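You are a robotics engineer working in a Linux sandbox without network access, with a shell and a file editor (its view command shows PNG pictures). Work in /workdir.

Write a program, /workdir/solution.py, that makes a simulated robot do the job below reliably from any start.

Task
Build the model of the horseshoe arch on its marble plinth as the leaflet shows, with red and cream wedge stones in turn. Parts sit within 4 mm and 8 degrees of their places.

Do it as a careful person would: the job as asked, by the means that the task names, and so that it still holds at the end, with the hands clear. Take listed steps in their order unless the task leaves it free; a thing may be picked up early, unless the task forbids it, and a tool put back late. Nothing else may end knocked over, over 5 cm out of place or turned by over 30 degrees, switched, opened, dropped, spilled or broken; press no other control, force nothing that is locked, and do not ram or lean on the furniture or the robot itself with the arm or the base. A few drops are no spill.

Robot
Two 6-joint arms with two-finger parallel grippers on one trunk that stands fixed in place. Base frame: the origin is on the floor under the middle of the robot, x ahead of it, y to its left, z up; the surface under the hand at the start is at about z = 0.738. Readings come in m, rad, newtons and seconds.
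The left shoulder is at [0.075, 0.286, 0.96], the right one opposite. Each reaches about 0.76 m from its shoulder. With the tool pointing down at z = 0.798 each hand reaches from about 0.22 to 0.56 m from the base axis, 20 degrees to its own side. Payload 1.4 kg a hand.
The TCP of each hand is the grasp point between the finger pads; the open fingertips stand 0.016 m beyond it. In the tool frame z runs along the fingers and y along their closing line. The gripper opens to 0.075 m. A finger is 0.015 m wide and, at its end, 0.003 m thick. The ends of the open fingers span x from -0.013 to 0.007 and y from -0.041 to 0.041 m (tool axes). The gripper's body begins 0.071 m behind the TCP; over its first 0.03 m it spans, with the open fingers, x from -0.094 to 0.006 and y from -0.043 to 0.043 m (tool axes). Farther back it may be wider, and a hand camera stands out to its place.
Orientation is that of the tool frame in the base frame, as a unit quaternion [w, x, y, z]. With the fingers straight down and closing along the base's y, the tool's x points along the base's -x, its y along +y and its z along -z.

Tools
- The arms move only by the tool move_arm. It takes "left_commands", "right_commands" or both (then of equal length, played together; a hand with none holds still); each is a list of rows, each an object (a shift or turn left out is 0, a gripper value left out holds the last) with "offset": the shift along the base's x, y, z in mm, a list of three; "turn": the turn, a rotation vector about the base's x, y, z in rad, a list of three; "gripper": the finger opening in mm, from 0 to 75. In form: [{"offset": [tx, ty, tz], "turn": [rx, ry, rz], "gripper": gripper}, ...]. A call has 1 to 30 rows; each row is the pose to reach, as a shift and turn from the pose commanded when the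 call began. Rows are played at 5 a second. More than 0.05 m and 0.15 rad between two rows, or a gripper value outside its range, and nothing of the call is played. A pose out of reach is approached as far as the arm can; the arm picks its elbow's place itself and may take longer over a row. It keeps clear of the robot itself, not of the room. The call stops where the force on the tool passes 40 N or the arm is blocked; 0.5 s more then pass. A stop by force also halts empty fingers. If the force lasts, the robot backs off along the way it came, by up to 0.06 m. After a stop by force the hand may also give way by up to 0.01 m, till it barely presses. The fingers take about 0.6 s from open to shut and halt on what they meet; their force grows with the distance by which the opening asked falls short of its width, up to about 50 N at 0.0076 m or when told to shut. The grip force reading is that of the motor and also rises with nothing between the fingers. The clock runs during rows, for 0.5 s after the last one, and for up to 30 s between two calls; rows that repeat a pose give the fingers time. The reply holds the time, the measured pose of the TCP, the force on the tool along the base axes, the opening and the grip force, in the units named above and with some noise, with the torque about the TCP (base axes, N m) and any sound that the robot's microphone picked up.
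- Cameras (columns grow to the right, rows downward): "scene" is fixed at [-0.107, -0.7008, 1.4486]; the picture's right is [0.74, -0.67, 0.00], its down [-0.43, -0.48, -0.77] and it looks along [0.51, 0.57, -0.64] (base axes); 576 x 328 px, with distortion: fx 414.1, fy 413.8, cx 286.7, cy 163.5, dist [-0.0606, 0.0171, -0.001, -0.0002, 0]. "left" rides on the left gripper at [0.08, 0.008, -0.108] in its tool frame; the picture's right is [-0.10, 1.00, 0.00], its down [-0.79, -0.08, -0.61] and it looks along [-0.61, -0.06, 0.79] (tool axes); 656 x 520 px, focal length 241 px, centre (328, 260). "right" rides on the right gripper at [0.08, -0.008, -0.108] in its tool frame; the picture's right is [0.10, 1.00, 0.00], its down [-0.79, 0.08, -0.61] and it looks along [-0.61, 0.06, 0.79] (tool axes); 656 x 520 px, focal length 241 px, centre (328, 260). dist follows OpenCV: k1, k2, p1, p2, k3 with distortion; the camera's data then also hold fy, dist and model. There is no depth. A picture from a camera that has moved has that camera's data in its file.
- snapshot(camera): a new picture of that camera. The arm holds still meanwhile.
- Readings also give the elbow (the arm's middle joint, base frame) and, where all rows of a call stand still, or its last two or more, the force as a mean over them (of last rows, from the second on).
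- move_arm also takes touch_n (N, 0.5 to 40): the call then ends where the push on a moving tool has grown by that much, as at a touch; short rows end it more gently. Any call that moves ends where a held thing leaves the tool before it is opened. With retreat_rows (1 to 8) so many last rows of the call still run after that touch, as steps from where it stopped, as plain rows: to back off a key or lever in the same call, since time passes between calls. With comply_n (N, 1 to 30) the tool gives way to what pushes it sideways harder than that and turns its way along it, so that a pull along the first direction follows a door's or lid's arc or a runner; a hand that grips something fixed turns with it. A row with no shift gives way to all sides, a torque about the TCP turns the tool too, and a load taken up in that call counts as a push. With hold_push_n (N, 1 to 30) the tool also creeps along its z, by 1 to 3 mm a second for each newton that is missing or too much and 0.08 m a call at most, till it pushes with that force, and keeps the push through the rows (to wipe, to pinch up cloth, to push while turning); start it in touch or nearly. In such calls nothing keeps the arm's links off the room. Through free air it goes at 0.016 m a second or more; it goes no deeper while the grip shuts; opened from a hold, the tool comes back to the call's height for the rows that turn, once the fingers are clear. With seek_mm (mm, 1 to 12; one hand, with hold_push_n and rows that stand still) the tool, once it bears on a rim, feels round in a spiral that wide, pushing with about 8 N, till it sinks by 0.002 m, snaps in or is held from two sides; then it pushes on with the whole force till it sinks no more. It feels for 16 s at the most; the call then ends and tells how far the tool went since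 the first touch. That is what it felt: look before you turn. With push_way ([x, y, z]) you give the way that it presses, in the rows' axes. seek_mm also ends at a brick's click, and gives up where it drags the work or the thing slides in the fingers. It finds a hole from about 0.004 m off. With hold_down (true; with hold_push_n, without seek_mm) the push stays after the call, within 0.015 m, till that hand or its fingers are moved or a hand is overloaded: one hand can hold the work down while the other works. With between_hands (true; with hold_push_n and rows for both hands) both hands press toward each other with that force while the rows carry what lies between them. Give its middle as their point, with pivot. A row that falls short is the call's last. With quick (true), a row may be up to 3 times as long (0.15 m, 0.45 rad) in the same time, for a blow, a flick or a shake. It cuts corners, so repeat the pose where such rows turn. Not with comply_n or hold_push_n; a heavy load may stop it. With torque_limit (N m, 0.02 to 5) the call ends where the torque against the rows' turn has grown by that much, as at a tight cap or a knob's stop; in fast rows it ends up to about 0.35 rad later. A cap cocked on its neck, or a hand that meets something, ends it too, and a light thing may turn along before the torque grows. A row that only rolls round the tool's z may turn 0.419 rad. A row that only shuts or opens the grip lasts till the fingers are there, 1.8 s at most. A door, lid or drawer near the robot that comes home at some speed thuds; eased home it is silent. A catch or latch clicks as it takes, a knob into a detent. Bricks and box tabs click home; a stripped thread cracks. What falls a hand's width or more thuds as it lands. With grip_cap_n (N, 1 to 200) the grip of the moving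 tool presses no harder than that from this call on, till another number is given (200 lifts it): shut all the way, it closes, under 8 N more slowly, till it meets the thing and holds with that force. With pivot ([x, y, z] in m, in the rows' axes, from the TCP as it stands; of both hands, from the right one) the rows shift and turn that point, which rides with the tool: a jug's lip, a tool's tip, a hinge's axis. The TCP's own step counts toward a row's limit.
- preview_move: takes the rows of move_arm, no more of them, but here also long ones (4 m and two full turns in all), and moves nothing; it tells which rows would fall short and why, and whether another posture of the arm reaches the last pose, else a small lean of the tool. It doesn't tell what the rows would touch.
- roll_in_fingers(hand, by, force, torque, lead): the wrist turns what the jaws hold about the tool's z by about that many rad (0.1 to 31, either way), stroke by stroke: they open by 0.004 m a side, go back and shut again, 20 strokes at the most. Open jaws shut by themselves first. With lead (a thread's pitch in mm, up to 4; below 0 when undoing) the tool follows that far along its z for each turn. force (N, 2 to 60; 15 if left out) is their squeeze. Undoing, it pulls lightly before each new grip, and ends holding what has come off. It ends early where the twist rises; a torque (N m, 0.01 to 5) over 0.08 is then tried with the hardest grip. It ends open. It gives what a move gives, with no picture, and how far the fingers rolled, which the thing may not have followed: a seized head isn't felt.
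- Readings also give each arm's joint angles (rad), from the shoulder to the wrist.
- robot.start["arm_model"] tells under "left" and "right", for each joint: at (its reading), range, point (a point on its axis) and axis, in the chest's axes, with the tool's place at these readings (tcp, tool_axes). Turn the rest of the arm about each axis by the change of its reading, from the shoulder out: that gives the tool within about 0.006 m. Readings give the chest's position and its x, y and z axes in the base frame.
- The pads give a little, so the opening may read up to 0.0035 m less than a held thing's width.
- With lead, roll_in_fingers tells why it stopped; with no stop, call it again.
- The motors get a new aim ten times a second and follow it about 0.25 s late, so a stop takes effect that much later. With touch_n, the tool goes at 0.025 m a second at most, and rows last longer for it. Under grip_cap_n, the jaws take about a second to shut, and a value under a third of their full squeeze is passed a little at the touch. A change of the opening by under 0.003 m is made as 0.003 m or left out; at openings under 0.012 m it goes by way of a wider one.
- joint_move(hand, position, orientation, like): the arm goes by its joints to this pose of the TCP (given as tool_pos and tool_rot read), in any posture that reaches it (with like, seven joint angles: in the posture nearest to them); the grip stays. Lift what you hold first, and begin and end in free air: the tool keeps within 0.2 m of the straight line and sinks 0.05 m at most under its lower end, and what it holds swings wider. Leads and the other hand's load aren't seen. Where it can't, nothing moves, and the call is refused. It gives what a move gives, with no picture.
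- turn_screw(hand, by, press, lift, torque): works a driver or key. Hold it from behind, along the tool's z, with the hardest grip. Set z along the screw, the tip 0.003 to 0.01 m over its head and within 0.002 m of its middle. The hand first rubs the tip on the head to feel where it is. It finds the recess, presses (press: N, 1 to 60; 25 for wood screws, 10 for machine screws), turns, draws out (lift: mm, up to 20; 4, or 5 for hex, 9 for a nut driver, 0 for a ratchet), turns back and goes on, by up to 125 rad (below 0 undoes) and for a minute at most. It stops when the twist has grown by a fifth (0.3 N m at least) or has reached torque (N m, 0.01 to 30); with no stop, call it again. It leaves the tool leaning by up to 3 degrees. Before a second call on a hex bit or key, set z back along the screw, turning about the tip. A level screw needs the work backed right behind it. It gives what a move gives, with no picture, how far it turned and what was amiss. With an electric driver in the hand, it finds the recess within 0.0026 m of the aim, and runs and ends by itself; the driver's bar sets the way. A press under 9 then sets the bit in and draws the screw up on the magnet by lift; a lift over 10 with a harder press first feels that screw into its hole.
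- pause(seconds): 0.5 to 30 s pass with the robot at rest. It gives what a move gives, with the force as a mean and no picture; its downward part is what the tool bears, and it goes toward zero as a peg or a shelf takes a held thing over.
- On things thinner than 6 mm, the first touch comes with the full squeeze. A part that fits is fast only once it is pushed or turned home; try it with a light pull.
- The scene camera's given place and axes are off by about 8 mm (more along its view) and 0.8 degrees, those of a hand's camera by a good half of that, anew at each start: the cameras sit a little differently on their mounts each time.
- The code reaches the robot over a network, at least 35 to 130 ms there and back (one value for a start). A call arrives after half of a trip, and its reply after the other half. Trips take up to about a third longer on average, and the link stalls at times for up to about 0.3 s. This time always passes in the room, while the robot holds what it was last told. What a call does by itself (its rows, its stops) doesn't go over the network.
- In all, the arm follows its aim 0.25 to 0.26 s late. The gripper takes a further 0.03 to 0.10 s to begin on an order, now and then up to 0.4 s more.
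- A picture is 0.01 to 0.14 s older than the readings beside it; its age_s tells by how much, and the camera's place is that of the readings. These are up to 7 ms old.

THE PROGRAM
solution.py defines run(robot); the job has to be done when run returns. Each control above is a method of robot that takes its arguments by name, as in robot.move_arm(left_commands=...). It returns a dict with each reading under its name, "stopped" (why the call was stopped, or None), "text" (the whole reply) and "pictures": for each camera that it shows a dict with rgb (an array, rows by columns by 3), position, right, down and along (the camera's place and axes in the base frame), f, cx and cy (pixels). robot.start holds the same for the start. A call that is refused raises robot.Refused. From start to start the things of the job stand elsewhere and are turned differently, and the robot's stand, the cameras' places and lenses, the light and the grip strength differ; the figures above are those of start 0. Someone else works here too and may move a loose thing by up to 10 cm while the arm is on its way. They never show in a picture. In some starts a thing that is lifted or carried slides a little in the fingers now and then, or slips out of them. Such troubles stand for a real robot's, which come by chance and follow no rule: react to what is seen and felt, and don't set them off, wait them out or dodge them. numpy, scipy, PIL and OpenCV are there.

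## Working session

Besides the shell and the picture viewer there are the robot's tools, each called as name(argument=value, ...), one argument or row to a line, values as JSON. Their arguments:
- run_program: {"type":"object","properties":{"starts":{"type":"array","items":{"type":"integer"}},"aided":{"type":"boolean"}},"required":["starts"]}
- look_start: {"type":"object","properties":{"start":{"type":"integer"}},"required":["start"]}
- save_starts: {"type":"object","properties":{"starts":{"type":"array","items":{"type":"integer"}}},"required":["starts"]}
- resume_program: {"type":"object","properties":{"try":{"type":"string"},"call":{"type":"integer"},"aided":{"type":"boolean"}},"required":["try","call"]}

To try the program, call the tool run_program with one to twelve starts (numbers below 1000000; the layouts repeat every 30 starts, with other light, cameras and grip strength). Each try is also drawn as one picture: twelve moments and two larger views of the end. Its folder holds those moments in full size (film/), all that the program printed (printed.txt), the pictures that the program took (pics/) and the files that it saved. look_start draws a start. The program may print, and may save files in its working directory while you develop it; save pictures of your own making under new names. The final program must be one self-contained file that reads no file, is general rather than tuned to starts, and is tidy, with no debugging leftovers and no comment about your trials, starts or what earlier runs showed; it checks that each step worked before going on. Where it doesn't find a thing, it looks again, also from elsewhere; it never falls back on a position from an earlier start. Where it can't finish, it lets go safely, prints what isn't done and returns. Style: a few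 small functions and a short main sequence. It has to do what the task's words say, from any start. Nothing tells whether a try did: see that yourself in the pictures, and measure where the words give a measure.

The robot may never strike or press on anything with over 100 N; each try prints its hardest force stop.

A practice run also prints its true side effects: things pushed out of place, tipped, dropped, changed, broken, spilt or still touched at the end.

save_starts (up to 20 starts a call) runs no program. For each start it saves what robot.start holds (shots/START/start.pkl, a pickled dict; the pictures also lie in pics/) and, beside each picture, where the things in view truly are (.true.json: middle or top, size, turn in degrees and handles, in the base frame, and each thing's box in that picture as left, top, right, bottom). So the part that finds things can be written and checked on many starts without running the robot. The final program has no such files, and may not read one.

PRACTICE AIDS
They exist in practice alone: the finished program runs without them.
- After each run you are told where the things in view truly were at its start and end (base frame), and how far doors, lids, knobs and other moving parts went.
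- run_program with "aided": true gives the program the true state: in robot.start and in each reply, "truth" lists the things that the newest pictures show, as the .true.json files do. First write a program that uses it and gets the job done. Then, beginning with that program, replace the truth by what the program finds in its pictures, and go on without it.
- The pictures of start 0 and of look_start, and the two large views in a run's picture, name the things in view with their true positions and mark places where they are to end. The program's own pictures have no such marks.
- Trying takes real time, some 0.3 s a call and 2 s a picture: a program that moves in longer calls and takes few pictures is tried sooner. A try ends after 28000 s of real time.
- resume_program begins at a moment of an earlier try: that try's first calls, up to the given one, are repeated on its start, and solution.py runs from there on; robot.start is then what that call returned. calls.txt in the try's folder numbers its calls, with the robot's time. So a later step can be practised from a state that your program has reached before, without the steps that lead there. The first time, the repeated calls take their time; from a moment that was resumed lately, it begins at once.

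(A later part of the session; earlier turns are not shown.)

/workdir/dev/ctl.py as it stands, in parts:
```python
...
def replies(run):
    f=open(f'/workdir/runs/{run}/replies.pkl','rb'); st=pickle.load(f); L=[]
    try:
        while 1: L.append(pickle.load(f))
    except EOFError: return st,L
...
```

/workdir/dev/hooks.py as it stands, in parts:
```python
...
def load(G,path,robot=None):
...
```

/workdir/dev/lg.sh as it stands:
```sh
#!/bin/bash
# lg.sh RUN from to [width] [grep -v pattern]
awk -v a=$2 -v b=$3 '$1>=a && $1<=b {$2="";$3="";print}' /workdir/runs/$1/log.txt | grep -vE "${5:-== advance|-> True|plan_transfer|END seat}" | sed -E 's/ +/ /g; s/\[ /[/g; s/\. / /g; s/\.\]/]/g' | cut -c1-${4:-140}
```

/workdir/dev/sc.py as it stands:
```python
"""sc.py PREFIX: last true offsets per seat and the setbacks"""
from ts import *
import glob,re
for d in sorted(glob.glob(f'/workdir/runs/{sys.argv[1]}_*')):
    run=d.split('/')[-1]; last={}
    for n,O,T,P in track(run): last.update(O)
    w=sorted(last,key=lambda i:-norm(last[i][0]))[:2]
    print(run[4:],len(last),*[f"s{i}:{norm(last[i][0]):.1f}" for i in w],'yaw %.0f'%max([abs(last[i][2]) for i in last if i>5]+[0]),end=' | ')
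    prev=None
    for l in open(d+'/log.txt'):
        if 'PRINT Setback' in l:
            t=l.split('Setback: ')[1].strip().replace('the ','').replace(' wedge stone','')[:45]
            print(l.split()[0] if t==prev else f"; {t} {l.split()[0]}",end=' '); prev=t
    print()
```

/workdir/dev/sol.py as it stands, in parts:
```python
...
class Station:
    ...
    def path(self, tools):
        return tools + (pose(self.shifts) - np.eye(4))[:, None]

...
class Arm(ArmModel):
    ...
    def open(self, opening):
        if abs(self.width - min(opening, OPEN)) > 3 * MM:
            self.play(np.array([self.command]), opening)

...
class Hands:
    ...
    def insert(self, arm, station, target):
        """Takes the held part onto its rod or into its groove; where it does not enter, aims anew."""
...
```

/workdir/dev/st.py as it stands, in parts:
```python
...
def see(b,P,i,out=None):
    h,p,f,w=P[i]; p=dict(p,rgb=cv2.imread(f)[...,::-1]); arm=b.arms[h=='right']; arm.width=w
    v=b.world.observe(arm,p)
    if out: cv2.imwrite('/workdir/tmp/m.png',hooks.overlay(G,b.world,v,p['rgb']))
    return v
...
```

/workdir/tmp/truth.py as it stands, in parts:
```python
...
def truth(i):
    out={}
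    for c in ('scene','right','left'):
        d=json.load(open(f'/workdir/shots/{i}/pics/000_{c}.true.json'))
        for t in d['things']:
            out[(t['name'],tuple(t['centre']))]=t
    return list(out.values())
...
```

save_starts(
  starts=[1000,1001,1002,1003,1004,1005,1006,1007,1008,1009,1010,1011,1012,1013,1014,1015,1016,1017,1018,1019],
)

```text
shots/1000: start.pkl, pics/000_scene.true.json, pics/000_right.true.json, pics/000_left.true.json
shots/1001: start.pkl, pics/000_scene.true.json, pics/000_right.true.json, pics/000_left.true.json
shots/1002: start.pkl, pics/000_scene.true.json, pics/000_right.true.json, pics/000_left.true.json
shots/1003: start.pkl, pics/000_scene.true.json, pics/000_right.true.json, pics/000_left.true.json
shots/1004: start.pkl, pics/000_scene.true.json, pics/000_right.true.json, pics/000_left.true.json
shots/1005: start.pkl, pics/000_scene.true.json, pics/000_right.true.json, pics/000_left.true.json
shots/1006: start.pkl, pics/000_scene.true.json, pics/000_right.true.json, pics/000_left.true.json
shots/1007: start.pkl, pics/000_scene.true.json, pics/000_right.true.json, pics/000_left.true.json
shots/1008: start.pkl, pics/000_scene.true.json, pics/000_right.true.json, pics/000_left.true.json
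shots/1009: start.pkl, pics/000_scene.true.json, pics/000_right.true.json, pics/000_left.true.json
shots/1010: start.pkl, pics/000_scene.true.json, pics/000_right.true.json, pics/000_left.true.json
shots/1011: start.pkl, pics/000_scene.true.json, pics/000_right.true.json, pics/000_left.true.json
shots/1012: start.pkl, pics/000_scene.true.json, pics/000_right.true.json, pics/000_left.true.json
shots/1013: start.pkl, pics/000_scene.true.json, pics/000_right.true.json, pics/000_left.true.json
shots/1014: start.pkl, pics/000_scene.true.json, pics/000_right.true.json, pics/000_left.true.json
shots/1015: start.pkl, pics/000_scene.true.json, pics/000_right.true.json, pics/000_left.true.json
shots/1016: start.pkl, pics/000_scene.true.json, pics/000_right.true.json, pics/000_left.true.json
shots/1017: start.pkl, pics/000_scene.true.json, pics/000_right.true.json, pics/000_left.true.json
shots/1018: start.pkl, pics/000_scene.true.json, pics/000_right.true.json, pics/000_left.true.json
shots/1019: start.pkl, pics/000_scene.true.json, pics/000_right.true.json, pics/000_left.true.json
```

```bash
cd /workdir/dev; export OMP_NUM_THREADS=1; python sc.py 042 2>&1 | cut -c1-260; ./lg.sh 042_start232 20 140 130 "== advance|-> True|plan_transfer|END seat|pic|look_at" | tail -32; cat ../tmp/truth.py; ls ../shots | wc -l
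```

```text
start224 15 s0:1.8 s2:1.8 yaw 1 | ; column foot slipped out of fingers 41 ; springer block slid in fingers 232 ; tympanum panel did not go in 341 ; tympanum panel slid in fingers 349 ; red slipped out of fingers 514 
start232 0 yaw 0 | 
start233 15 s9:2.9 s15:2.6 yaw 1 | ; model does not show where it was 262 
start234 16 s14:1.8 s3:1.5 yaw 1 | 
start235 16 s10:2.2 s14:2.2 yaw 1 | ; cream slipped out of fingers 355 
start236 16 s9:2.6 s11:2.2 yaw 1 | 
start237 16 s12:2.4 s16:2.4 yaw 1 | ; red slipped out of fingers 382 
start238 15 s12:2.0 s17:1.5 yaw 0 | 
start239 15 s9:2.5 s10:2.4 yaw 1 | ; springer block slipped out of fingers 206 ; cream is not where it was 349 
start240 17 s17:2.0 s16:2.0 yaw 1 | ; springer block is not where it was 193 
start241 15 s10:2.5 s12:2.2 yaw 1 | 
start242 16 s10:2.2 s11:2.2 yaw 1 | 
22 forget red[503 -97]
59 forget red[696 266]
78 draw_plinth_near
78 plan_stand [left right]
78 -> [581 -1 738]
78 set_aside red[503 -96]
78 -> [[St(red [503 -96 751]) St(red [542 -260 751])] [850]]
88 -> [[St(red [502 -96 787]) St(red [542 -260 751])] [1681]]
88 place St(red [542 -260 751]) 1681 right tilt 20 grip [1.2 -0.1 3.8] w30 cost 3.4 q [6 47 88 23 92 3]
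95 pull_rod 0.072 [-35 -0 0]
107 pull_rod -0.072 [-29 7 0]
120 pull_rod 0.072 [-8 -1 0]
133 fetch_shut_in
133 inspect []
133 arch
133 -> [[] []]
133 free foot[750 -5]
133 make_room foot[750 -5]
133 blockers [left right] foot[750 -5]
133 -> []
133 -> False
133 shove foot[750 -5]
133 free foot[754 128]
133 make_room foot[754 128]
133 blockers [left right] foot[754 128]
133 -> []
133 -> False
133 shove foot[754 128]
133 PRINT Not in place: column foot, column foot, column shaft, column shaft, column capital, column capital, springer block, spri
import json, pickle, numpy as np
def truth(i):
    out={}
    for c in ('scene','right','left'):
        d=json.load(open(f'/workdir/shots/{i}/pics/000_{c}.true.json'))
        for t in d['things']:
            out[(t['name'],tuple(t['centre']))]=t
    return list(out.values())
if __name__=='__main__':
    from collections import Counter
    keys=set()
    for i in range(30):
        T=truth(i)
        for t in T: keys|=set(t)
        p=[t for t in T if t['name']=='marble plinth'][0]
        ty=[t for t in T if t['name'].startswith('tymp')]
        print(i,len(T),p['centre'],p['yaw'],p['size'],p['foot_top_z'], [(t['centre'][:2],t['yaw']) for t in ty])
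    print(keys)
    S={}
    for i in range(30):
        for t in truth(i): S.setdefault(t['name'],Counter())[(tuple(t['size']),t['tilt'])]+=1
    for k,v in S.items(): print(k,v)
110
```

save_starts(
  starts=[1020,1021,1022,1023,1024,1025,1026,1027,1028,1029,1030,1031,1032,1033,1034,1035,1036,1037,1038,1039],
)

```text
shots/1020: start.pkl, pics/000_scene.true.json, pics/000_right.true.json, pics/000_left.true.json
shots/1021: start.pkl, pics/000_scene.true.json, pics/000_right.true.json, pics/000_left.true.json
shots/1022: start.pkl, pics/000_scene.true.json, pics/000_right.true.json, pics/000_left.true.json
shots/1023: start.pkl, pics/000_scene.true.json, pics/000_right.true.json, pics/000_left.true.json
shots/1024: start.pkl, pics/000_scene.true.json, pics/000_right.true.json, pics/000_left.true.json
shots/1025: start.pkl, pics/000_scene.true.json, pics/000_right.true.json, pics/000_left.true.json
shots/1026: start.pkl, pics/000_scene.true.json, pics/000_right.true.json, pics/000_left.true.json
shots/1027: start.pkl, pics/000_scene.true.json, pics/000_right.true.json, pics/000_left.true.json
shots/1028: start.pkl, pics/000_scene.true.json, pics/000_right.true.json, pics/000_left.true.json
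shots/1029: start.pkl, pics/000_scene.true.json, pics/000_right.true.json, pics/000_left.true.json
shots/1030: start.pkl, pics/000_scene.true.json, pics/000_right.true.json, pics/000_left.true.json
shots/1031: start.pkl, pics/000_scene.true.json, pics/000_right.true.json, pics/000_left.true.json
shots/1032: start.pkl, pics/000_scene.true.json, pics/000_right.true.json, pics/000_left.true.json
shots/1033: start.pkl, pics/000_scene.true.json, pics/000_right.true.json, pics/000_left.true.json
shots/1034: start.pkl, pics/000_scene.true.json, pics/000_right.true.json, pics/000_left.true.json
shots/1035: start.pkl, pics/000_scene.true.json, pics/000_right.true.json, pics/000_left.true.json
shots/1036: start.pkl, pics/000_scene.true.json, pics/000_right.true.json, pics/000_left.true.json
shots/1037: start.pkl, pics/000_scene.true.json, pics/000_right.true.json, pics/000_left.true.json
shots/1038: start.pkl, pics/000_scene.true.json, pics/000_right.true.json, pics/000_left.true.json
shots/1039: start.pkl, pics/000_scene.true.json, pics/000_right.true.json, pics/000_left.true.json
```

save_starts(
  starts=[1040,1041,1042,1043,1044,1045,1046,1047,1048,1049,1050,1051,1052,1053,1054,1055,1056,1057,1058,1059],
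)

```text
shots/1040: start.pkl, pics/000_scene.true.json, pics/000_right.true.json, pics/000_left.true.json
shots/1041: start.pkl, pics/000_scene.true.json, pics/000_right.true.json, pics/000_left.true.json
shots/1042: start.pkl, pics/000_scene.true.json, pics/000_right.true.json, pics/000_left.true.json
shots/1043: start.pkl, pics/000_scene.true.json, pics/000_right.true.json, pics/000_left.true.json
shots/1044: start.pkl, pics/000_scene.true.json, pics/000_right.true.json, pics/000_left.true.json
shots/1045: start.pkl, pics/000_scene.true.json, pics/000_right.true.json, pics/000_left.true.json
shots/1046: start.pkl, pics/000_scene.true.json, pics/000_right.true.json, pics/000_left.true.json
shots/1047: start.pkl, pics/000_scene.true.json, pics/000_right.true.json, pics/000_left.true.json
shots/1048: start.pkl, pics/000_scene.true.json, pics/000_right.true.json, pics/000_left.true.json
shots/1049: start.pkl, pics/000_scene.true.json, pics/000_right.true.json, pics/000_left.true.json
shots/1050: start.pkl, pics/000_scene.true.json, pics/000_right.true.json, pics/000_left.true.json
shots/1051: start.pkl, pics/000_scene.true.json, pics/000_right.true.json, pics/000_left.true.json
shots/1052: start.pkl, pics/000_scene.true.json, pics/000_right.true.json, pics/000_left.true.json
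shots/1053: start.pkl, pics/000_scene.true.json, pics/000_right.true.json, pics/000_left.true.json
shots/1054: start.pkl, pics/000_scene.true.json, pics/000_right.true.json, pics/000_left.true.json
shots/1055: start.pkl, pics/000_scene.true.json, pics/000_right.true.json, pics/000_left.true.json
shots/1056: start.pkl, pics/000_scene.true.json, pics/000_right.true.json, pics/000_left.true.json
shots/1057: start.pkl, pics/000_scene.true.json, pics/000_right.true.json, pics/000_left.true.json
shots/1058: start.pkl, pics/000_scene.true.json, pics/000_right.true.json, pics/000_left.true.json
shots/1059: start.pkl, pics/000_scene.true.json, pics/000_right.true.json, pics/000_left.true.json
```

save_starts(
  starts=[1060,1061,1062,1063,1064,1065,1066,1067,1068,1069,1070,1071,1072,1073,1074,1075,1076,1077,1078,1079],
)

```text
shots/1060: start.pkl, pics/000_scene.true.json, pics/000_right.true.json, pics/000_left.true.json
shots/1061: start.pkl, pics/000_scene.true.json, pics/000_right.true.json, pics/000_left.true.json
shots/1062: start.pkl, pics/000_scene.true.json, pics/000_right.true.json, pics/000_left.true.json
shots/1063: start.pkl, pics/000_scene.true.json, pics/000_right.true.json, pics/000_left.true.json
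shots/1064: start.pkl, pics/000_scene.true.json, pics/000_right.true.json, pics/000_left.true.json
shots/1065: start.pkl, pics/000_scene.true.json, pics/000_right.true.json, pics/000_left.true.json
shots/1066: start.pkl, pics/000_scene.true.json, pics/000_right.true.json, pics/000_left.true.json
shots/1067: start.pkl, pics/000_scene.true.json, pics/000_right.true.json, pics/000_left.true.json
shots/1068: start.pkl, pics/000_scene.true.json, pics/000_right.true.json, pics/000_left.true.json
shots/1069: start.pkl, pics/000_scene.true.json, pics/000_right.true.json, pics/000_left.true.json
shots/1070: start.pkl, pics/000_scene.true.json, pics/000_right.true.json, pics/000_left.true.json
shots/1071: start.pkl, pics/000_scene.true.json, pics/000_right.true.json, pics/000_left.true.json
shots/1072: start.pkl, pics/000_scene.true.json, pics/000_right.true.json, pics/000_left.true.json
shots/1073: start.pkl, pics/000_scene.true.json, pics/000_right.true.json, pics/000_left.true.json
shots/1074: start.pkl, pics/000_scene.true.json, pics/000_right.true.json, pics/000_left.true.json
shots/1075: start.pkl, pics/000_scene.true.json, pics/000_right.true.json, pics/000_left.true.json
shots/1076: start.pkl, pics/000_scene.true.json, pics/000_right.true.json, pics/000_left.true.json
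shots/1077: start.pkl, pics/000_scene.true.json, pics/000_right.true.json, pics/000_left.true.json
shots/1078: start.pkl, pics/000_scene.true.json, pics/000_right.true.json, pics/000_left.true.json
shots/1079: start.pkl, pics/000_scene.true.json, pics/000_right.true.json, pics/000_left.true.json
```

```bash
cd /workdir/dev; export OMP_NUM_THREADS=1; cat > t12.py <<'E'
from st import *
import pickle,os
sys.path.insert(0,'/workdir/tmp'); from truth import truth
A={int(i):truth(i) for i in os.listdir('/workdir/shots')}
for d in glob.glob('/workdir/runs/0[234]*/replies.pkl'):
    s=pickle.load(open(d,'rb'))
    if s.get('truth') and s['time']==0: A.setdefault(int(d.split('start')[1].split('/')[0]),s['truth'])
rows=[]
for i,T in A.items():
    P=[t for t in T if 'leaflet' not in t['name'] and 'plinth' not in t['name']]; pl=[t for t in T if 'plinth' in t['name']]
    r=[(np.hypot(t['centre'][0]-.06,abs(t['centre'][1])-.3),t['name'].replace('column ','')[:4],t['centre'][:2]) for t in P]; r.sort(reverse=True)
    rows.append((r[0][0],i,i%30,pl and pl[0]['centre'][:2],[(round(float(a),3),b) for a,b,c in r if a>.69],min(t['centre'][0] for t in P)))
rows.sort(reverse=True)
if __name__=='__main__':
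  print(len(rows))
  for r in rows[:20]: print(*r[1:5])
  print('nearest',sorted((r[5],r[1]) for r in rows)[:12])
  print('plinth x',sorted((r[3][0],r[1]) for r in rows if r[3])[-10:])
E
python t12.py
```

```text
214
28 28 [0.633, -0.024] [(0.855, 'capi'), (0.826, 'foot'), (0.775, 'shaf'), (0.745, 'foot'), (0.72, 'spri')]
1052 2 [0.674, 0.046] [(0.799, 'capi'), (0.73, 'capi'), (0.724, 'shaf'), (0.719, 'red ')]
1068 18 [0.43, -0.506] [(0.772, 'capi')]
1072 22 [0.626, 0.004] [(0.757, 'shaf'), (0.754, 'foot'), (0.729, 'capi'), (0.714, 'foot')]
1042 22 [0.626, 0.004] [(0.757, 'shaf'), (0.754, 'foot'), (0.729, 'capi'), (0.714, 'foot')]
232 22 [0.626, 0.004] [(0.757, 'shaf'), (0.754, 'foot'), (0.729, 'capi'), (0.714, 'foot')]
65 5 [0.584, -0.007] [(0.734, 'capi'), (0.719, 'foot')]
1056 6 [0.298, 0.542] [(0.726, 'spri')]
1071 21 [0.519, -0.347] [(0.724, 'spri')]
21 21 [0.519, -0.347] [(0.724, 'spri')]
1044 24 [0.629, 0.03] [(0.71, 'capi')]
1078 28 [0.483, -0.019] [(0.705, 'capi')]
1048 28 [0.483, -0.019] [(0.705, 'capi')]
1018 28 [0.483, -0.019] [(0.705, 'capi')]
238 28 [0.483, -0.019] [(0.705, 'capi')]
88 28 [0.483, -0.019] [(0.705, 'capi')]
58 28 [0.483, -0.019] [(0.705, 'capi')]
1004 14 [0.499, -0.003] [(0.704, 'spri'), (0.695, 'tymp')]
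74 14 [0.499, -0.003] [(0.704, 'spri'), (0.695, 'tymp')]
1003 13 [0.616, -0.019] [(0.697, 'capi'), (0.696, 'spri')]
nearest [(0.002, 1031), (0.007, 1056), (0.216, 14), (0.216, 44), (0.216, 224), (0.216, 1034), (0.216, 1064), (0.228, 0), (0.228, 30), (0.228, 60), (0.228, 240), (0.228, 1020)]
plinth x [(0.605, 213), (0.605, 1053), (0.611, 1029), (0.616, 1003), (0.626, 232), (0.626, 1042), (0.626, 1072), (0.629, 1044), (0.633, 28), (0.674, 1052)]
```

```bash
cd /workdir/dev; export OMP_NUM_THREADS=1; cat > t13.py <<'E'
from t12 import *
import collections
ran={int(d.split('start')[1]) for d in glob.glob('/workdir/runs/0[234]*')}
D=collections.defaultdict(list)
for r in rows:
    if r[3]: D[(r[2],tuple(r[3]))].append(r)
for L in range(30):
    ks=sorted([k for k in D if k[0]==L],key=lambda k:-len(D[k]))
    if len(ks)>1: print(L,*[f"{k[1]} n{len(D[k])} r{D[k][0][0]:.3f} {[str(r[1])+'*'*(r[1] in ran) for r in D[k]] if j else ''};".replace("'",'') for j,k in enumerate(ks)])
E
python t13.py; ls *.py | tr '\n' ' '
```

```text
0 (0.475, -0.041) n6 r0.545 ; (0.526, -0.241) n1 r0.645 [90*];
2 (0.524, 0.047) n7 r0.651 ; (0.674, 0.046) n1 r0.799 [1052];
3 (0.506, 0.128) n4 r0.562 ; (0.605, 0.116) n3 r0.660 [1053, 213*, 93*];
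4 (0.507, 0.058) n5 r0.530 ; (0.551, 0.004) n1 r0.560 [94*]; (0.551, 0.003) n1 r0.560 [34];
5 (0.475, 0.083) n5 r0.638 ; (0.584, -0.007) n1 r0.734 [65];
6 (0.479, -0.019) n6 r0.694 ; (0.298, 0.542) n1 r0.726 [1056];
7 (0.474, 0.026) n6 r0.600 ; (0.456, -0.426) n1 r0.627 [37];
8 (0.498, -0.049) n4 r0.569 ; (0.498, -0.05) n2 r0.568 [218*, 8]; (0.598, -0.057) n1 r0.667 [1028];
9 (0.461, 0.027) n5 r0.443 ; (0.611, 0.024) n1 r0.589 [1029]; (0.462, 0.077) n1 r0.459 [1059];
11 (0.435, 0.118) n6 r0.603 ; (0.375, 0.523) n1 r0.664 [1031];
13 (0.517, -0.072) n7 r0.609 ; (0.616, -0.019) n1 r0.697 [1003];
14 (0.429, -0.009) n5 r0.634 ; (0.499, -0.003) n2 r0.704 [1004, 74*];
15 (0.458, 0.083) n4 r0.583 ; (0.507, 0.031) n2 r0.615 [45, 15]; (0.552, -0.12) n1 r0.650 [225*];
18 (0.459, -0.007) n6 r0.677 ; (0.43, -0.506) n1 r0.772 [1068];
19 (0.47, 0.053) n6 r0.670 ; (0.491, -0.246) n1 r0.686 [1009];
21 (0.496, -0.044) n6 r0.654 ; (0.519, -0.347) n2 r0.724 [1071, 21];
22 (0.476, 0.008) n4 r0.617 ; (0.626, 0.004) n3 r0.757 [1072, 1042, 232*];
23 (0.458, 0.052) n3 r0.520 ; (0.458, 0.051) n3 r0.520 [1013, 53, 23]; (0.561, -0.045) n1 r0.653 [1073];
24 (0.483, -0.076) n6 r0.573 ; (0.629, 0.03) n1 r0.710 [1044];
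25 (0.488, 0.065) n4 r0.574 ; (0.488, 0.066) n2 r0.575 [1075, 1015]; (0.588, 0.063) n1 r0.666 [25];
27 (0.484, 0.027) n5 r0.633 ; (0.492, 0.127) n2 r0.621 [1047, 27];
28 (0.483, -0.019) n6 r0.705 ; (0.633, -0.024) n1 r0.855 [28];
ba.py base.py build.py cams.py cams2.py cams3.py cams4.py cams5.py cams6.py cols.py ctl.py ctl2.py dith.py dry.py e1.py e30.py e31.py ed.py ends.py et.py fing.py fing2.py fitcams.py fold.py geo.py hook.py hooks.py kin.py kin2.py low.py low2.py m2.py mkcal.py mont.py oor.py res.py res2.py rp.py rs.py sc.py shifts.py shr.py slips.py sol.py st.py t1.py t10.py t11.py t12.py t13.py t17.py t2.py t3.py t4.py t5.py t6.py t63.py t69.py t7.py t71.py t77.py t8.py t81.py t83.py t9.py tb.py tin.py tin2.py tl.py tmap.py tmem.py tp.py tp2.py tplan.py tr.py tr2.py ts.py tt.py txt.py 
```

run_program(
  starts=[1056,1028,1031,1003,1068,1009,1071,1073,1044,65,25,1029],
  aided=true,
)

```text
start 1056: the program ran to its end; ended at 2372 s after 746 calls; force stops 0; side effects: none; picture: runs/047_start1056/film.png
truly, at the start (base frame, m): marble plinth middle [0.298, 0.542, 0.829], turned -55.0 degrees; column foot middle [0.007, 0.788, 0.757], turned 140.0 degrees; column shaft middle [0.131, 0.738, 0.784], turned -84.0 degrees; column capital middle [0.348, 0.662, 0.761], turned 49.0 degrees; springer block middle [0.214, 1.009, 0.767], turned 46.0 degrees; column foot middle [0.553, 0.33, 0.757], turned 40.0 degrees; column shaft middle [0.615, 0.509, 0.784], turned 179.0 degrees; column capital middle [0.504, 0.527, 0.761], turned -43.0 degrees; springer block middle [0.654, 0.171, 0.767], turned 150.0 degrees; tympanum panel middle [0.055, 0.877, 0.793], turned -83.0 degrees; red wedge stone middle [0.039, 0.647, 0.761], turned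 -84.0 degrees; cream wedge stone middle [0.41, 0.392, 0.761], turned -53.0 degrees; red wedge stone middle [0.283, 0.789, 0.761], turned -44.0 degrees; cream wedge stone middle [0.369, 0.261, 0.761], turned -61.0 degrees; red wedge stone middle [0.222, 0.435, 0.761], turned -36.0 degrees; cream wedge stone middle [0.122, 0.64, 0.761], turned -48.0 degrees
truly, at the end (base frame, m): marble plinth middle [0.28, 0.539, 0.829], turned -61.0 degrees; column foot middle [0.245, 0.603, 0.779], turned 94.0 degrees; column capital middle [0.315, 0.477, 0.869], turned 18.0 degrees; springer block middle [0.214, 1.009, 0.767], turned 46.0 degrees; column shaft middle [0.244, 0.602, 0.822], turned -135.0 degrees; springer block middle [0.312, 0.481, 0.899], turned -61.0 degrees; tympanum panel middle [0.055, 0.877, 0.793], turned -83.0 degrees; red wedge stone middle [0.039, 0.647, 0.761], turned -84.0 degrees; cream wedge stone middle [0.41, 0.392, 0.761], turned -53.0 degrees; red wedge stone middle [0.283, 0.789, 0.761], turned -44.0 degrees; red wedge stone middle [0.222, 0.435, 0.761], turned -36.0 degrees; cream wedge stone middle [0.122, 0.64, 0.761], turned -48.0 degrees; red wedge stone middle [0.552, 0.41, 0.761], turned -61.0 degrees; cream wedge stone middle [0.158, 0.53, 0.761], turned -64.0 degrees; arch leaflet middle [0.491, 0.771, 0.881], turned -53.0 degrees
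13 setbacks; calls 746 pics 267 cpu 963 MB 442 real 3153; Not in place: springer block, tympanum panel, red wedge stone, red wedge stone, cream wedge stone, cream wedge stone, red wedge stone, red wedge stone, cream wedge stone, cream wedge stone, red wedge stone

start 1028: the program ran to its end; ended at 1784 s after 792 calls; force stops 0; side effects: none; picture: runs/047_start1028/film.png
truly, at the start (base frame, m): marble plinth middle [0.598, -0.057, 0.829], turned -104.0 degrees; column foot middle [0.646, 0.165, 0.757], turned 56.0 degrees; column shaft middle [0.533, 0.355, 0.784], turned -95.0 degrees; column capital middle [0.686, 0.26, 0.761], turned 89.0 degrees; springer block middle [0.609, 0.373, 0.767], turned 8.0 degrees; column foot middle [0.706, -0.158, 0.757], turned -178.0 degrees; column shaft middle [0.725, -0.246, 0.784], turned 34.0 degrees; column capital middle [0.462, -0.206, 0.761], turned 8.0 degrees; springer block middle [0.558, -0.422, 0.767], turned -165.0 degrees; tympanum panel middle [0.451, 0.382, 0.793], turned 67.0 degrees; red wedge stone middle [0.546, 0.238, 0.762], turned -86.0 degrees; cream wedge stone middle [0.567, -0.28, 0.762], turned -118.0 degrees; red wedge stone middle [0.616, 0.248, 0.762], turned -83.0 degrees; cream wedge stone middle [0.466, -0.3, 0.762], turned -116.0 degrees; red wedge stone middle [0.487, -0.073, 0.762], turned -78.0 degrees; cream wedge stone middle [0.526, 0.16, 0.762], turned -102.0 degrees
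truly, at the end (base frame, m): marble plinth middle [0.556, -0.05, 0.829], turned -96.0 degrees; column foot middle [0.562, 0.021, 0.779], turned 80.0 degrees; column shaft middle [0.563, 0.021, 0.822], turned -132.0 degrees; column capital middle [0.562, 0.022, 0.869], turned 67.0 degrees; springer block middle [0.562, 0.017, 0.899], turned 85.0 degrees; column foot middle [0.548, -0.122, 0.779], turned -170.0 degrees; column shaft middle [0.548, -0.122, 0.822], turned 74.0 degrees; column capital middle [0.548, -0.122, 0.869], turned 19.0 degrees; springer block middle [0.549, -0.118, 0.899], turned -96.0 degrees; tympanum panel middle [0.556, -0.05, 0.934], turned 84.0 degrees; red wedge stone middle [0.562, 0.023, 0.93], turned 85.0 degrees; cream wedge stone middle [0.558, -0.025, 0.986], turned 84.0 degrees; red wedge stone middle [0.555, -0.05, 0.99], turned -96.0 degrees; cream wedge stone middle [0.549, -0.114, 0.953], turned 84.0 degrees; red wedge stone middle [0.551, -0.098, 0.973], turned 84.0 degrees; cream wedge stone middle [0.553, -0.076, 0.986], turned -96.0 degrees
3 setbacks; calls 792 pics 269 cpu 330 MB 302 real 2345; The arch is built.

start 1031: the program ran to its end; ended at 1184 s after 571 calls; force stops 0; side effects: none; picture: runs/047_start1031/film.png
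truly, at the start (base frame, m): marble plinth middle [0.375, 0.523, 0.829], turned 166.0 degrees; column foot middle [0.088, 0.621, 0.757], turned -116.0 degrees; column shaft middle [0.197, 0.95, 0.784], turned 30.0 degrees; column capital middle [0.126, 0.838, 0.761], turned 118.0 degrees; springer block middle [0.355, 0.834, 0.767], turned -158.0 degrees; column foot middle [0.707, 0.284, 0.757], turned -102.0 degrees; column shaft middle [0.169, 0.508, 0.784], turned 22.0 degrees; column capital middle [0.426, 0.194, 0.761], turned 135.0 degrees; springer block middle [0.596, 0.141, 0.767], turned 86.0 degrees; tympanum panel middle [0.002, 0.744, 0.794], turned -78.0 degrees; red wedge stone middle [0.159, 0.675, 0.762], turned -29.0 degrees; cream wedge stone middle [0.434, 0.29, 0.762], turned -31.0 degrees; red wedge stone middle [0.241, 0.787, 0.762], turned -56.0 degrees; cream wedge stone middle [0.543, 0.282, 0.762], turned -26.0 degrees; red wedge stone middle [0.268, 0.388, 0.762], turned -35.0 degrees; cream wedge stone middle [0.233, 0.684, 0.762], turned -37.0 degrees
truly, at the end (base frame, m): marble plinth middle [0.375, 0.523, 0.829], turned 166.0 degrees; column foot middle [0.305, 0.54, 0.779], turned 52.0 degrees; column shaft middle [0.444, 0.506, 0.822], turned -25.0 degrees; column capital middle [0.445, 0.506, 0.869], turned 64.0 degrees; springer block middle [0.309, 0.539, 0.899], turned 167.0 degrees; column foot middle [0.445, 0.506, 0.779], turned -100.0 degrees; column shaft middle [0.305, 0.54, 0.822], turned 87.0 degrees; column capital middle [0.305, 0.54, 0.869], turned -167.0 degrees; springer block middle [0.44, 0.507, 0.899], turned -14.0 degrees; tympanum panel middle [0.374, 0.523, 0.934], turned 166.0 degrees; red wedge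 stone middle [0.421, 0.512, 0.974], turned 166.0 degrees; cream wedge stone middle [0.437, 0.508, 0.954], turned -14.0 degrees; red wedge stone middle [0.328, 0.535, 0.973], turned -13.0 degrees; cream wedge stone middle [0.399, 0.517, 0.986], turned -14.0 degrees; red wedge stone middle [0.302, 0.541, 0.93], turned 167.0 degrees; cream wedge stone middle [0.312, 0.538, 0.954], turned -13.0 degrees
0 setbacks; calls 571 pics 208 cpu 197 MB 262 real 1672; The arch is built.

start 1003: the program ran to its end; ended at 411 s after 169 calls; force stops 0; side effects: none; picture: runs/047_start1003/film.png
truly, at the start (base frame, m): marble plinth middle [0.616, -0.019, 0.829], turned -85.0 degrees; column foot middle [0.736, 0.162, 0.757], turned -142.0 degrees; column shaft middle [0.644, 0.174, 0.784], turned 10.0 degrees; column capital middle [0.675, 0.354, 0.761], turned 172.0 degrees; springer block middle [0.749, 0.401, 0.767], turned 144.0 degrees; column foot middle [0.648, -0.205, 0.757], turned 20.0 degrees; column shaft middle [0.515, -0.365, 0.784], turned 126.0 degrees; column capital middle [0.749, -0.197, 0.761], turned 33.0 degrees; springer block middle [0.645, -0.397, 0.767], turned 109.0 degrees; tympanum panel middle [0.467, 0.362, 0.794], turned -146.0 degrees; red wedge stone middle [0.479, 0.176, 0.762], turned -60.0 degrees; cream wedge stone middle [0.597, -0.272, 0.762], turned -103.0 degrees; red wedge stone middle [0.686, 0.268, 0.762], turned -56.0 degrees; cream wedge stone middle [0.57, -0.196, 0.762], turned -59.0 degrees; red wedge stone middle [0.503, -0.103, 0.762], turned -57.0 degrees; cream wedge stone middle [0.589, 0.195, 0.762], turned -78.0 degrees
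truly, at the end (base frame, m): marble plinth middle [0.578, -0.019, 0.829], turned -87.0 degrees; column foot middle [0.763, 0.147, 0.757], turned -160.0 degrees; column shaft middle [0.602, 0.374, 0.784], turned 69.0 degrees; column capital middle [0.675, 0.354, 0.761], turned 172.0 degrees; springer block middle [0.749, 0.401, 0.767], turned 144.0 degrees; column foot middle [0.581, -0.091, 0.779], turned 41.0 degrees; column shaft middle [0.515, -0.365, 0.784], turned 126.0 degrees; column capital middle [0.749, -0.197, 0.761], turned 33.0 degrees; springer block middle [0.645, -0.397, 0.767], turned 109.0 degrees; tympanum panel middle [0.467, 0.362, 0.794], turned -146.0 degrees; red wedge stone middle [0.479, 0.176, 0.762], turned -60.0 degrees; cream wedge stone middle [0.597, -0.272, 0.762], turned -103.0 degrees; red wedge stone middle [0.686, 0.268, 0.762], turned -56.0 degrees; cream wedge stone middle [0.57, -0.196, 0.762], turned -59.0 degrees; red wedge stone middle [0.579, -0.343, 0.762], turned -1.0 degrees; cream wedge stone middle [0.479, 0.28, 0.762], turned 29.0 degrees
2 setbacks; calls 169 pics 54 cpu 86 MB 301 real 559; Not in place: column foot, column shaft, column shaft, column capital, column capital, springer block, springer block, tympanum panel, red wedge stone, red wedge stone, cream wedge stone, cream wedge stone, red wedge stone, red wedge stone, cream wedge stone, cream wedge stone, red wedge stone

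start 1068: the program ran to its end; ended at 460 s after 210 calls; force stops 0; side effects: none; picture: runs/047_start1068/film.png
truly, at the start (base frame, m): marble plinth middle [0.43, -0.506, 0.83], turned -99.0 degrees; column foot middle [0.551, -0.47, 0.758], turned 165.0 degrees; column shaft middle [0.523, -0.619, 0.785], turned 130.0 degrees; column capital middle [0.521, -0.122, 0.762], turned 1.0 degrees; springer block middle [0.707, -0.243, 0.768], turned 142.0 degrees; column foot middle [0.536, -0.781, 0.758], turned -88.0 degrees; column shaft middle [0.576, -0.715, 0.785], turned -23.0 degrees; column capital middle [0.496, -0.937, 0.762], turned 33.0 degrees; springer block middle [0.441, -0.722, 0.768], turned 104.0 degrees; tympanum panel middle [0.396, -0.194, 0.794], turned 17.0 degrees; red wedge stone middle [0.291, -0.317, 0.763], turned -94.0 degrees; cream wedge stone middle [0.292, -0.631, 0.763], turned -117.0 degrees; red wedge stone middle [0.503, -0.272, 0.763], turned -92.0 degrees; cream wedge stone middle [0.46, -0.836, 0.763], turned -129.0 degrees; red wedge stone middle [0.288, -0.563, 0.763], turned -94.0 degrees; cream wedge stone middle [0.359, -0.307, 0.763], turned -67.0 degrees
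truly, at the end (base frame, m): marble plinth middle [0.43, -0.506, 0.83], turned -99.0 degrees; column foot middle [0.441, -0.435, 0.78], turned 154.0 degrees; column shaft middle [0.441, -0.435, 0.823], turned 153.0 degrees; column capital middle [0.441, -0.435, 0.87], turned -14.0 degrees; springer block middle [0.707, -0.243, 0.768], turned 142.0 degrees; column foot middle [0.418, -0.577, 0.78], turned -87.0 degrees; column shaft middle [0.418, -0.577, 0.823], turned -38.0 degrees; column capital middle [0.496, -0.937, 0.762], turned 33.0 degrees; springer block middle [0.423, -0.271, 0.768], turned 150.0 degrees; tympanum panel middle [0.396, -0.194, 0.794], turned 17.0 degrees; red wedge stone middle [0.291, -0.317, 0.763], turned -94.0 degrees; cream wedge stone middle [0.292, -0.631, 0.763], turned -117.0 degrees; red wedge stone middle [0.503, -0.272, 0.763], turned -92.0 degrees; cream wedge stone middle [0.46, -0.836, 0.763], turned -129.0 degrees; red wedge stone middle [0.288, -0.563, 0.763], turned -94.0 degrees; cream wedge stone middle [0.359, -0.307, 0.763], turned -67.0 degrees
1 setbacks; calls 210 pics 70 cpu 105 MB 297 real 689; Not in place: column capital, springer block, springer block, tympanum panel, red wedge stone, red wedge stone, cream wedge stone, cream wedge stone, red wedge stone, red wedge stone, cream wedge stone, cream wedge stone, red wedge stone

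start 1009: the program ran to its end; ended at 1358 s after 607 calls; force stops 0; side effects: none; picture: runs/047_start1009/film.png
truly, at the start (base frame, m): marble plinth middle [0.491, -0.246, 0.829], turned -82.0 degrees; column foot middle [0.457, 0.101, 0.757], turned -45.0 degrees; column shaft middle [0.591, -0.152, 0.784], turned 94.0 degrees; column capital middle [0.349, 0.065, 0.761], turned 33.0 degrees; springer block middle [0.562, 0.105, 0.767], turned 6.0 degrees; column foot middle [0.399, -0.614, 0.757], turned -42.0 degrees; column shaft middle [0.613, -0.556, 0.784], turned 165.0 degrees; column capital middle [0.387, -0.385, 0.761], turned -125.0 degrees; springer block middle [0.732, -0.438, 0.767], turned 0.0 degrees; tympanum panel middle [0.708, 0.211, 0.793], turned -40.0 degrees; red wedge stone middle [0.372, -0.091, 0.762], turned -102.0 degrees; cream wedge stone middle [0.534, -0.477, 0.762], turned -75.0 degrees; red wedge stone middle [0.551, 0.047, 0.762], turned -101.0 degrees; cream wedge stone middle [0.434, -0.516, 0.762], turned -99.0 degrees; red wedge stone middle [0.381, -0.29, 0.762], turned -73.0 degrees; cream wedge stone middle [0.473, -0.038, 0.762], turned -93.0 degrees
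truly, at the end (base frame, m): marble plinth middle [0.483, -0.246, 0.829], turned -59.0 degrees; column foot middle [0.52, -0.308, 0.779], turned -102.0 degrees; column shaft middle [0.446, -0.184, 0.822], turned 70.0 degrees; column capital middle [0.519, -0.307, 0.869], turned -15.0 degrees; springer block middle [0.518, -0.303, 0.899], turned -59.0 degrees; column foot middle [0.446, -0.184, 0.779], turned -134.0 degrees; column shaft middle [0.519, -0.308, 0.822], turned -174.0 degrees; column capital middle [0.446, -0.184, 0.869], turned -94.0 degrees; springer block middle [0.448, -0.188, 0.899], turned 121.0 degrees; tympanum panel middle [0.483, -0.246, 0.934], turned -59.0 degrees; red wedge stone middle [0.52, -0.308, 0.93], turned 121.0 degrees; cream wedge stone middle [0.469, -0.224, 0.986], turned -59.0 degrees; red wedge stone middle [0.457, -0.205, 0.973], turned 121.0 degrees; cream wedge stone middle [0.516, -0.301, 0.954], turned -59.0 degrees; red wedge stone middle [0.444, -0.184, 0.93], turned 121.0 degrees; cream wedge stone middle [0.496, -0.268, 0.986], turned 121.0 degrees
0 setbacks; calls 607 pics 210 cpu 216 MB 276 real 1893; The arch is built.

start 1071: the program ran to its end; ended at 1431 s after 653 calls; force stops 0; side effects: none; picture: runs/047_start1071/film.png
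truly, at the start (base frame, m): marble plinth middle [0.519, -0.347, 0.829], turned -101.0 degrees; column foot middle [0.439, -0.02, 0.757], turned -69.0 degrees; column shaft middle [0.549, 0.046, 0.784], turned -64.0 degrees; column capital middle [0.451, -0.12, 0.761], turned -64.0 degrees; springer block middle [0.735, -0.039, 0.767], turned -145.0 degrees; column foot middle [0.392, -0.702, 0.757], turned -61.0 degrees; column shaft middle [0.613, -0.366, 0.784], turned -122.0 degrees; column capital middle [0.655, -0.639, 0.761], turned -171.0 degrees; springer block middle [0.497, -0.593, 0.767], turned 59.0 degrees; tympanum panel middle [0.555, -0.015, 0.794], turned 173.0 degrees; red wedge stone middle [0.362, -0.152, 0.762], turned -100.0 degrees; cream wedge stone middle [0.44, -0.543, 0.762], turned -104.0 degrees; red wedge stone middle [0.605, -0.081, 0.762], turned -89.0 degrees; cream wedge stone middle [0.479, -0.701, 0.762], turned -124.0 degrees; red wedge stone middle [0.362, -0.402, 0.762], turned -94.0 degrees; cream wedge stone middle [0.423, -0.198, 0.762], turned -126.0 degrees
truly, at the end (base frame, m): marble plinth middle [0.501, -0.349, 0.829], turned -120.0 degrees; column foot middle [0.464, -0.411, 0.779], turned 31.0 degrees; column shaft middle [0.537, -0.287, 0.822], turned -33.0 degrees; column capital middle [0.464, -0.411, 0.869], turned -98.0 degrees; springer block middle [0.466, -0.407, 0.899], turned -119.0 degrees; column foot middle [0.537, -0.287, 0.779], turned -139.0 degrees; column shaft middle [0.464, -0.412, 0.822], turned -108.0 degrees; column capital middle [0.536, -0.287, 0.869], turned -129.0 degrees; springer block middle [0.534, -0.291, 0.899], turned 59.0 degrees; tympanum panel middle [0.5, -0.349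, 0.934], turned -121.0 degrees; red wedge stone middle [0.463, -0.411, 0.93], turned 59.0 degrees; cream wedge stone middle [0.467, -0.404, 0.954], turned -121.0 degrees; red wedge stone middle [0.475, -0.389, 0.973], turned 59.0 degrees; cream wedge stone middle [0.487, -0.371, 0.986], turned 59.0 degrees; red wedge stone middle [0.524, -0.308, 0.973], turned 59.0 degrees; cream wedge stone middle [0.512, -0.326, 0.986], turned -121.0 degrees
0 setbacks; calls 653 pics 225 cpu 243 MB 281 real 1961; The arch is built.

start 1073: the program ran to its end; ended at 1460 s after 663 calls; force stops 0; side effects: none; picture: runs/047_start1073/film.png
truly, at the start (base frame, m): marble plinth middle [0.561, -0.045, 0.83], turned -90.0 degrees; column foot middle [0.453, 0.08, 0.758], turned -170.0 degrees; column shaft middle [0.651, 0.022, 0.785], turned 108.0 degrees; column capital middle [0.335, 0.296, 0.762], turned 74.0 degrees; springer block middle [0.643, 0.315, 0.768], turned 134.0 degrees; column foot middle [0.592, -0.235, 0.758], turned -86.0 degrees; column shaft middle [0.585, -0.406, 0.785], turned 77.0 degrees; column capital middle [0.432, -0.188, 0.762], turned -59.0 degrees; springer block middle [0.649, -0.422, 0.768], turned -57.0 degrees; tympanum panel middle [0.482, 0.263, 0.794], turned -170.0 degrees; red wedge stone middle [0.392, 0.175, 0.762], turned -93.0 degrees; cream wedge stone middle [0.495, -0.266, 0.762], turned -69.0 degrees; red wedge stone middle [0.593, 0.145, 0.762], turned -54.0 degrees; cream wedge stone middle [0.394, -0.346, 0.762], turned -75.0 degrees; red wedge stone middle [0.398, -0.086, 0.762], turned -85.0 degrees; cream wedge stone middle [0.461, 0.164, 0.762], turned -127.0 degrees
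truly, at the end (base frame, m): marble plinth middle [0.517, -0.047, 0.83], turned -101.0 degrees; column foot middle [0.531, 0.024, 0.78], turned -170.0 degrees; column shaft middle [0.53, 0.024, 0.823], turned 116.0 degrees; column capital middle [0.53, 0.024, 0.87], turned -26.0 degrees; springer block middle [0.504, -0.114, 0.9], turned -101.0 degrees; column foot middle [0.502, -0.117, 0.78], turned 162.0 degrees; column shaft middle [0.503, -0.118, 0.823], turned 104.0 degrees; column capital middle [0.503, -0.118, 0.87], turned -39.0 degrees; springer block middle [0.529, 0.019, 0.9], turned 81.0 degrees; tympanum panel middle [0.517, -0.048, 0.934], turned 79.0 degrees; red wedge stone middle [0.531, 0.025, 0.93], turned -101.0 degrees; cream wedge stone middle [0.521, -0.022, 0.987], turned 79.0 degrees; red wedge stone middle [0.507, -0.094, 0.974], turned 79.0 degrees; cream wedge stone middle [0.505, -0.111, 0.954], turned -101.0 degrees; red wedge stone middle [0.503, -0.12, 0.93], turned -101.0 degrees; cream wedge stone middle [0.511, -0.072, 0.987], turned -101.0 degrees
0 setbacks; calls 663 pics 228 cpu 239 MB 291 real 1989; The arch is built.

start 1044: the program ran to its end; ended at 1042 s after 495 calls; force stops 0; side effects: none; picture: runs/047_start1044/film.png
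truly, at the start (base frame, m): marble plinth middle [0.629, 0.03, 0.829], turned -84.0 degrees; column foot middle [0.518, 0.379, 0.757], turned -141.0 degrees; column shaft middle [0.589, 0.327, 0.784], turned 25.0 degrees; column capital middle [0.718, 0.229, 0.761], turned 116.0 degrees; springer block middle [0.506, 0.469, 0.767], turned 26.0 degrees; column foot middle [0.58, -0.343, 0.757], turned -145.0 degrees; column shaft middle [0.656, -0.146, 0.784], turned 77.0 degrees; column capital middle [0.77, -0.297, 0.761], turned -141.0 degrees; springer block middle [0.569, -0.428, 0.767], turned -116.0 degrees; tympanum panel middle [0.41, 0.419, 0.793], turned 84.0 degrees; red wedge stone middle [0.56, 0.217, 0.762], turned -112.0 degrees; cream wedge stone middle [0.521, -0.12, 0.762], turned -58.0 degrees; red wedge stone middle [0.619, 0.254, 0.762], turned -70.0 degrees; cream wedge stone middle [0.557, -0.256, 0.762], turned -122.0 degrees; red wedge stone middle [0.527, 0.042, 0.762], turned -87.0 degrees; cream wedge stone middle [0.44, 0.155, 0.762], turned -113.0 degrees
truly, at the end (base frame, m): marble plinth middle [0.587, 0.036, 0.829], turned -88.0 degrees; column foot middle [0.584, 0.108, 0.779], turned 175.0 degrees; column shaft middle [0.584, 0.108, 0.822], turned 3.0 degrees; column capital middle [0.584, 0.108, 0.869], turned 129.0 degrees; springer block middle [0.584, 0.103, 0.899], turned 92.0 degrees; column foot middle [0.589, -0.036, 0.779], turned -113.0 degrees; column shaft middle [0.589, -0.037, 0.822], turned 98.0 degrees; column capital middle [0.589, -0.037, 0.869], turned -112.0 degrees; springer block middle [0.588, -0.032, 0.899], turned -88.0 degrees; tympanum panel middle [0.482, 0.401, 0.793], turned -30.0 degrees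; red wedge stone middle [0.56, 0.217, 0.762], turned -112.0 degrees; cream wedge stone middle [0.521, -0.12, 0.762], turned -58.0 degrees; red wedge stone middle [0.619, 0.254, 0.762], turned -70.0 degrees; cream wedge stone middle [0.557, -0.256, 0.762], turned -122.0 degrees; red wedge stone middle [0.47, -0.018, 0.762], turned -30.0 degrees; cream wedge stone middle [0.44, 0.155, 0.762], turned -113.0 degrees
0 setbacks; calls 495 pics 168 cpu 197 MB 297 real 1461; Not in place: tympanum panel, red wedge stone, red wedge stone, cream wedge stone, cream wedge stone, red wedge stone, red wedge stone, cream wedge stone, cream wedge stone, red wedge stone

start 65: the program ran to its end; ended at 129 s after 48 calls; force stops 0; side effects: none; picture: runs/047_start65/film.png
truly, at the start (base frame, m): marble plinth middle [0.584, -0.007, 0.83], turned -85.0 degrees; column foot middle [0.685, -0.041, 0.758], turned -113.0 degrees; column shaft middle [0.683, 0.13, 0.785], turned 67.0 degrees; column capital middle [0.579, 0.254, 0.762], turned 169.0 degrees; springer block middle [0.664, 0.337, 0.768], turned -134.0 degrees; column foot middle [0.765, -0.161, 0.758], turned 139.0 degrees; column shaft middle [0.577, -0.399, 0.785], turned 70.0 degrees; column capital middle [0.793, -0.328, 0.762], turned -138.0 degrees; springer block middle [0.646, -0.321, 0.768], turned 53.0 degrees; tympanum panel middle [0.421, 0.298, 0.794], turned -87.0 degrees; red wedge stone middle [0.436, 0.184, 0.762], turned -92.0 degrees; cream wedge stone middle [0.559, -0.195, 0.762], turned -119.0 degrees; red wedge stone middle [0.658, 0.204, 0.762], turned -112.0 degrees; cream wedge stone middle [0.572, -0.319, 0.762], turned -88.0 degrees; red wedge stone middle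 [0.477, -0.052, 0.762], turned -55.0 degrees; cream wedge stone middle [0.446, 0.106, 0.762], turned -103.0 degrees
truly, at the end (base frame, m): marble plinth middle [0.564, -0.01, 0.83], turned -89.0 degrees; column foot middle [0.685, -0.041, 0.758], turned -113.0 degrees; column shaft middle [0.683, 0.13, 0.785], turned 67.0 degrees; column capital middle [0.579, 0.254, 0.762], turned 169.0 degrees; springer block middle [0.664, 0.337, 0.768], turned -134.0 degrees; column foot middle [0.765, -0.161, 0.758], turned 139.0 degrees; column shaft middle [0.577, -0.399, 0.785], turned 70.0 degrees; column capital middle [0.793, -0.328, 0.762], turned -138.0 degrees; springer block middle [0.646, -0.321, 0.768], turned 53.0 degrees; tympanum panel middle [0.421, 0.298, 0.794], turned -87.0 degrees; red wedge stone middle [0.436, 0.184, 0.762], turned -92.0 degrees; cream wedge stone middle [0.559, -0.195, 0.762], turned -119.0 degrees; red wedge stone middle [0.658, 0.204, 0.762], turned -112.0 degrees; cream wedge stone middle [0.572, -0.319, 0.762], turned -88.0 degrees; red wedge stone middle [0.477, -0.052, 0.762], turned -55.0 degrees; cream wedge stone middle [0.446, 0.106, 0.762], turned -103.0 degrees
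1 setbacks; calls 48 pics 15 cpu 40 MB 370 real 240; Not in place: column foot, column foot, column shaft, column shaft, column capital, column capital, springer block, springer block, tympanum panel, red wedge stone, red wedge stone, cream wedge stone, cream wedge stone, red wedge stone, red wedge stone, cream wedge stone, cream wedge stone, red wedge stone

start 25: the program ran to its end; ended at 1819 s after 821 calls; force stops 0; side effects: none; picture: runs/047_start25/film.png
truly, at the start (base frame, m): marble plinth middle [0.588, 0.063, 0.829], turned -92.0 degrees; column foot middle [0.644, 0.558, 0.757], turned 123.0 degrees; column shaft middle [0.503, 0.184, 0.784], turned 7.0 degrees; column capital middle [0.468, 0.248, 0.761], turned -1.0 degrees; springer block middle [0.69, 0.222, 0.767], turned -152.0 degrees; column foot middle [0.649, -0.333, 0.757], turned 179.0 degrees; column shaft middle [0.448, -0.262, 0.784], turned -156.0 degrees; column capital middle [0.557, -0.203, 0.761], turned 86.0 degrees; springer block middle [0.684, -0.067, 0.767], turned -167.0 degrees; tympanum panel middle [0.635, 0.409, 0.793], turned 159.0 degrees; red wedge stone middle [0.536, 0.329, 0.762], turned -90.0 degrees; cream wedge stone middle [0.577, -0.123, 0.762], turned -69.0 degrees; red wedge stone middle [0.7, 0.295, 0.762], turned -85.0 degrees; cream wedge stone middle [0.489, -0.099, 0.762], turned -70.0 degrees; red wedge stone middle [0.493, 0.036, 0.762], turned -82.0 degrees; cream wedge stone middle [0.559, 0.235, 0.762], turned -103.0 degrees
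truly, at the end (base frame, m): marble plinth middle [0.545, 0.065, 0.829], turned -86.0 degrees; column foot middle [0.54, 0.137, 0.779], turned 95.0 degrees; column shaft middle [0.541, 0.137, 0.822], turned 12.0 degrees; column capital middle [0.54, 0.137, 0.869], turned -17.0 degrees; column foot middle [0.549, -0.008, 0.779], turned -144.0 degrees; tympanum panel middle [0.544, 0.065, 0.933], turned 94.0 degrees; cream wedge stone middle [0.542, 0.09, 0.986], turned -86.0 degrees; red wedge stone middle [0.56, 0.292, 0.762], turned -148.0 degrees; cream wedge stone middle [0.545, 0.039, 0.986], turned 94.0 degrees; red wedge stone middle [0.54, 0.112, 0.973], turned -86.0 degrees; arch leaflet middle [0.856, 0.038, 0.881], turned -96.0 degrees
0 setbacks; calls 821 pics 280 cpu 377 MB 455 real 2441; Not in place: red wedge stone

start 1029: the program ran to its end; ended at 1839 s after 797 calls; force stops 0; side effects: none; picture: runs/047_start1029/film.png
truly, at the start (base frame, m): marble plinth middle [0.611, 0.024, 0.828], turned -94.0 degrees; column foot middle [0.639, 0.41, 0.756], turned -171.0 degrees; column shaft middle [0.558, 0.276, 0.783], turned 12.0 degrees; column capital middle [0.629, 0.275, 0.76], turned -117.0 degrees; springer block middle [0.481, 0.128, 0.766], turned 172.0 degrees; column foot middle [0.483, -0.33, 0.756], turned -49.0 degrees; column shaft middle [0.615, -0.414, 0.783], turned 92.0 degrees; column capital middle [0.49, -0.248, 0.76], turned 106.0 degrees; springer block middle [0.594, -0.32, 0.766], turned 146.0 degrees; tympanum panel middle [0.394, 0.441, 0.793], turned -82.0 degrees; red wedge stone middle [0.401, 0.188, 0.761], turned -93.0 degrees; cream wedge stone middle [0.48, -0.028, 0.761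], turned -56.0 degrees; red wedge stone middle [0.573, 0.347, 0.761], turned -102.0 degrees; cream wedge stone middle [0.53, -0.158, 0.761], turned -89.0 degrees; red wedge stone middle [0.412, 0.005, 0.761], turned -76.0 degrees; cream wedge stone middle [0.466, 0.225, 0.761], turned -58.0 degrees
truly, at the end (base frame, m): marble plinth middle [0.569, 0.025, 0.828], turned -90.0 degrees; column foot middle [0.569, 0.097, 0.778], turned 178.0 degrees; column shaft middle [0.569, 0.098, 0.821], turned 4.0 degrees; column capital middle [0.569, 0.097, 0.868], turned -127.0 degrees; springer block middle [0.569, 0.093, 0.898], turned 89.0 degrees; column foot middle [0.568, -0.047, 0.778], turned 14.0 degrees; column shaft middle [0.568, -0.047, 0.821], turned 131.0 degrees; column capital middle [0.568, -0.047, 0.868], turned 125.0 degrees; springer block middle [0.568, -0.043, 0.898], turned -90.0 degrees; tympanum panel middle [0.569, 0.025, 0.933], turned 90.0 degrees; red wedge stone middle [0.568, 0.1, 0.929], turned -89.0 degrees; cream wedge stone middle [0.568, -0.001, 0.985], turned -90.0 degrees; red wedge stone middle [0.568, 0.073, 0.972], turned 90.0 degrees; cream wedge stone middle [0.569, -0.04, 0.953], turned 90.0 degrees; red wedge stone middle [0.569, -0.023, 0.972], turned 90.0 degrees; cream wedge stone middle [0.569, 0.09, 0.953], turned 91.0 degrees
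1 setbacks; calls 797 pics 276 cpu 399 MB 467 real 2540; Not in place: red wedge stone
```

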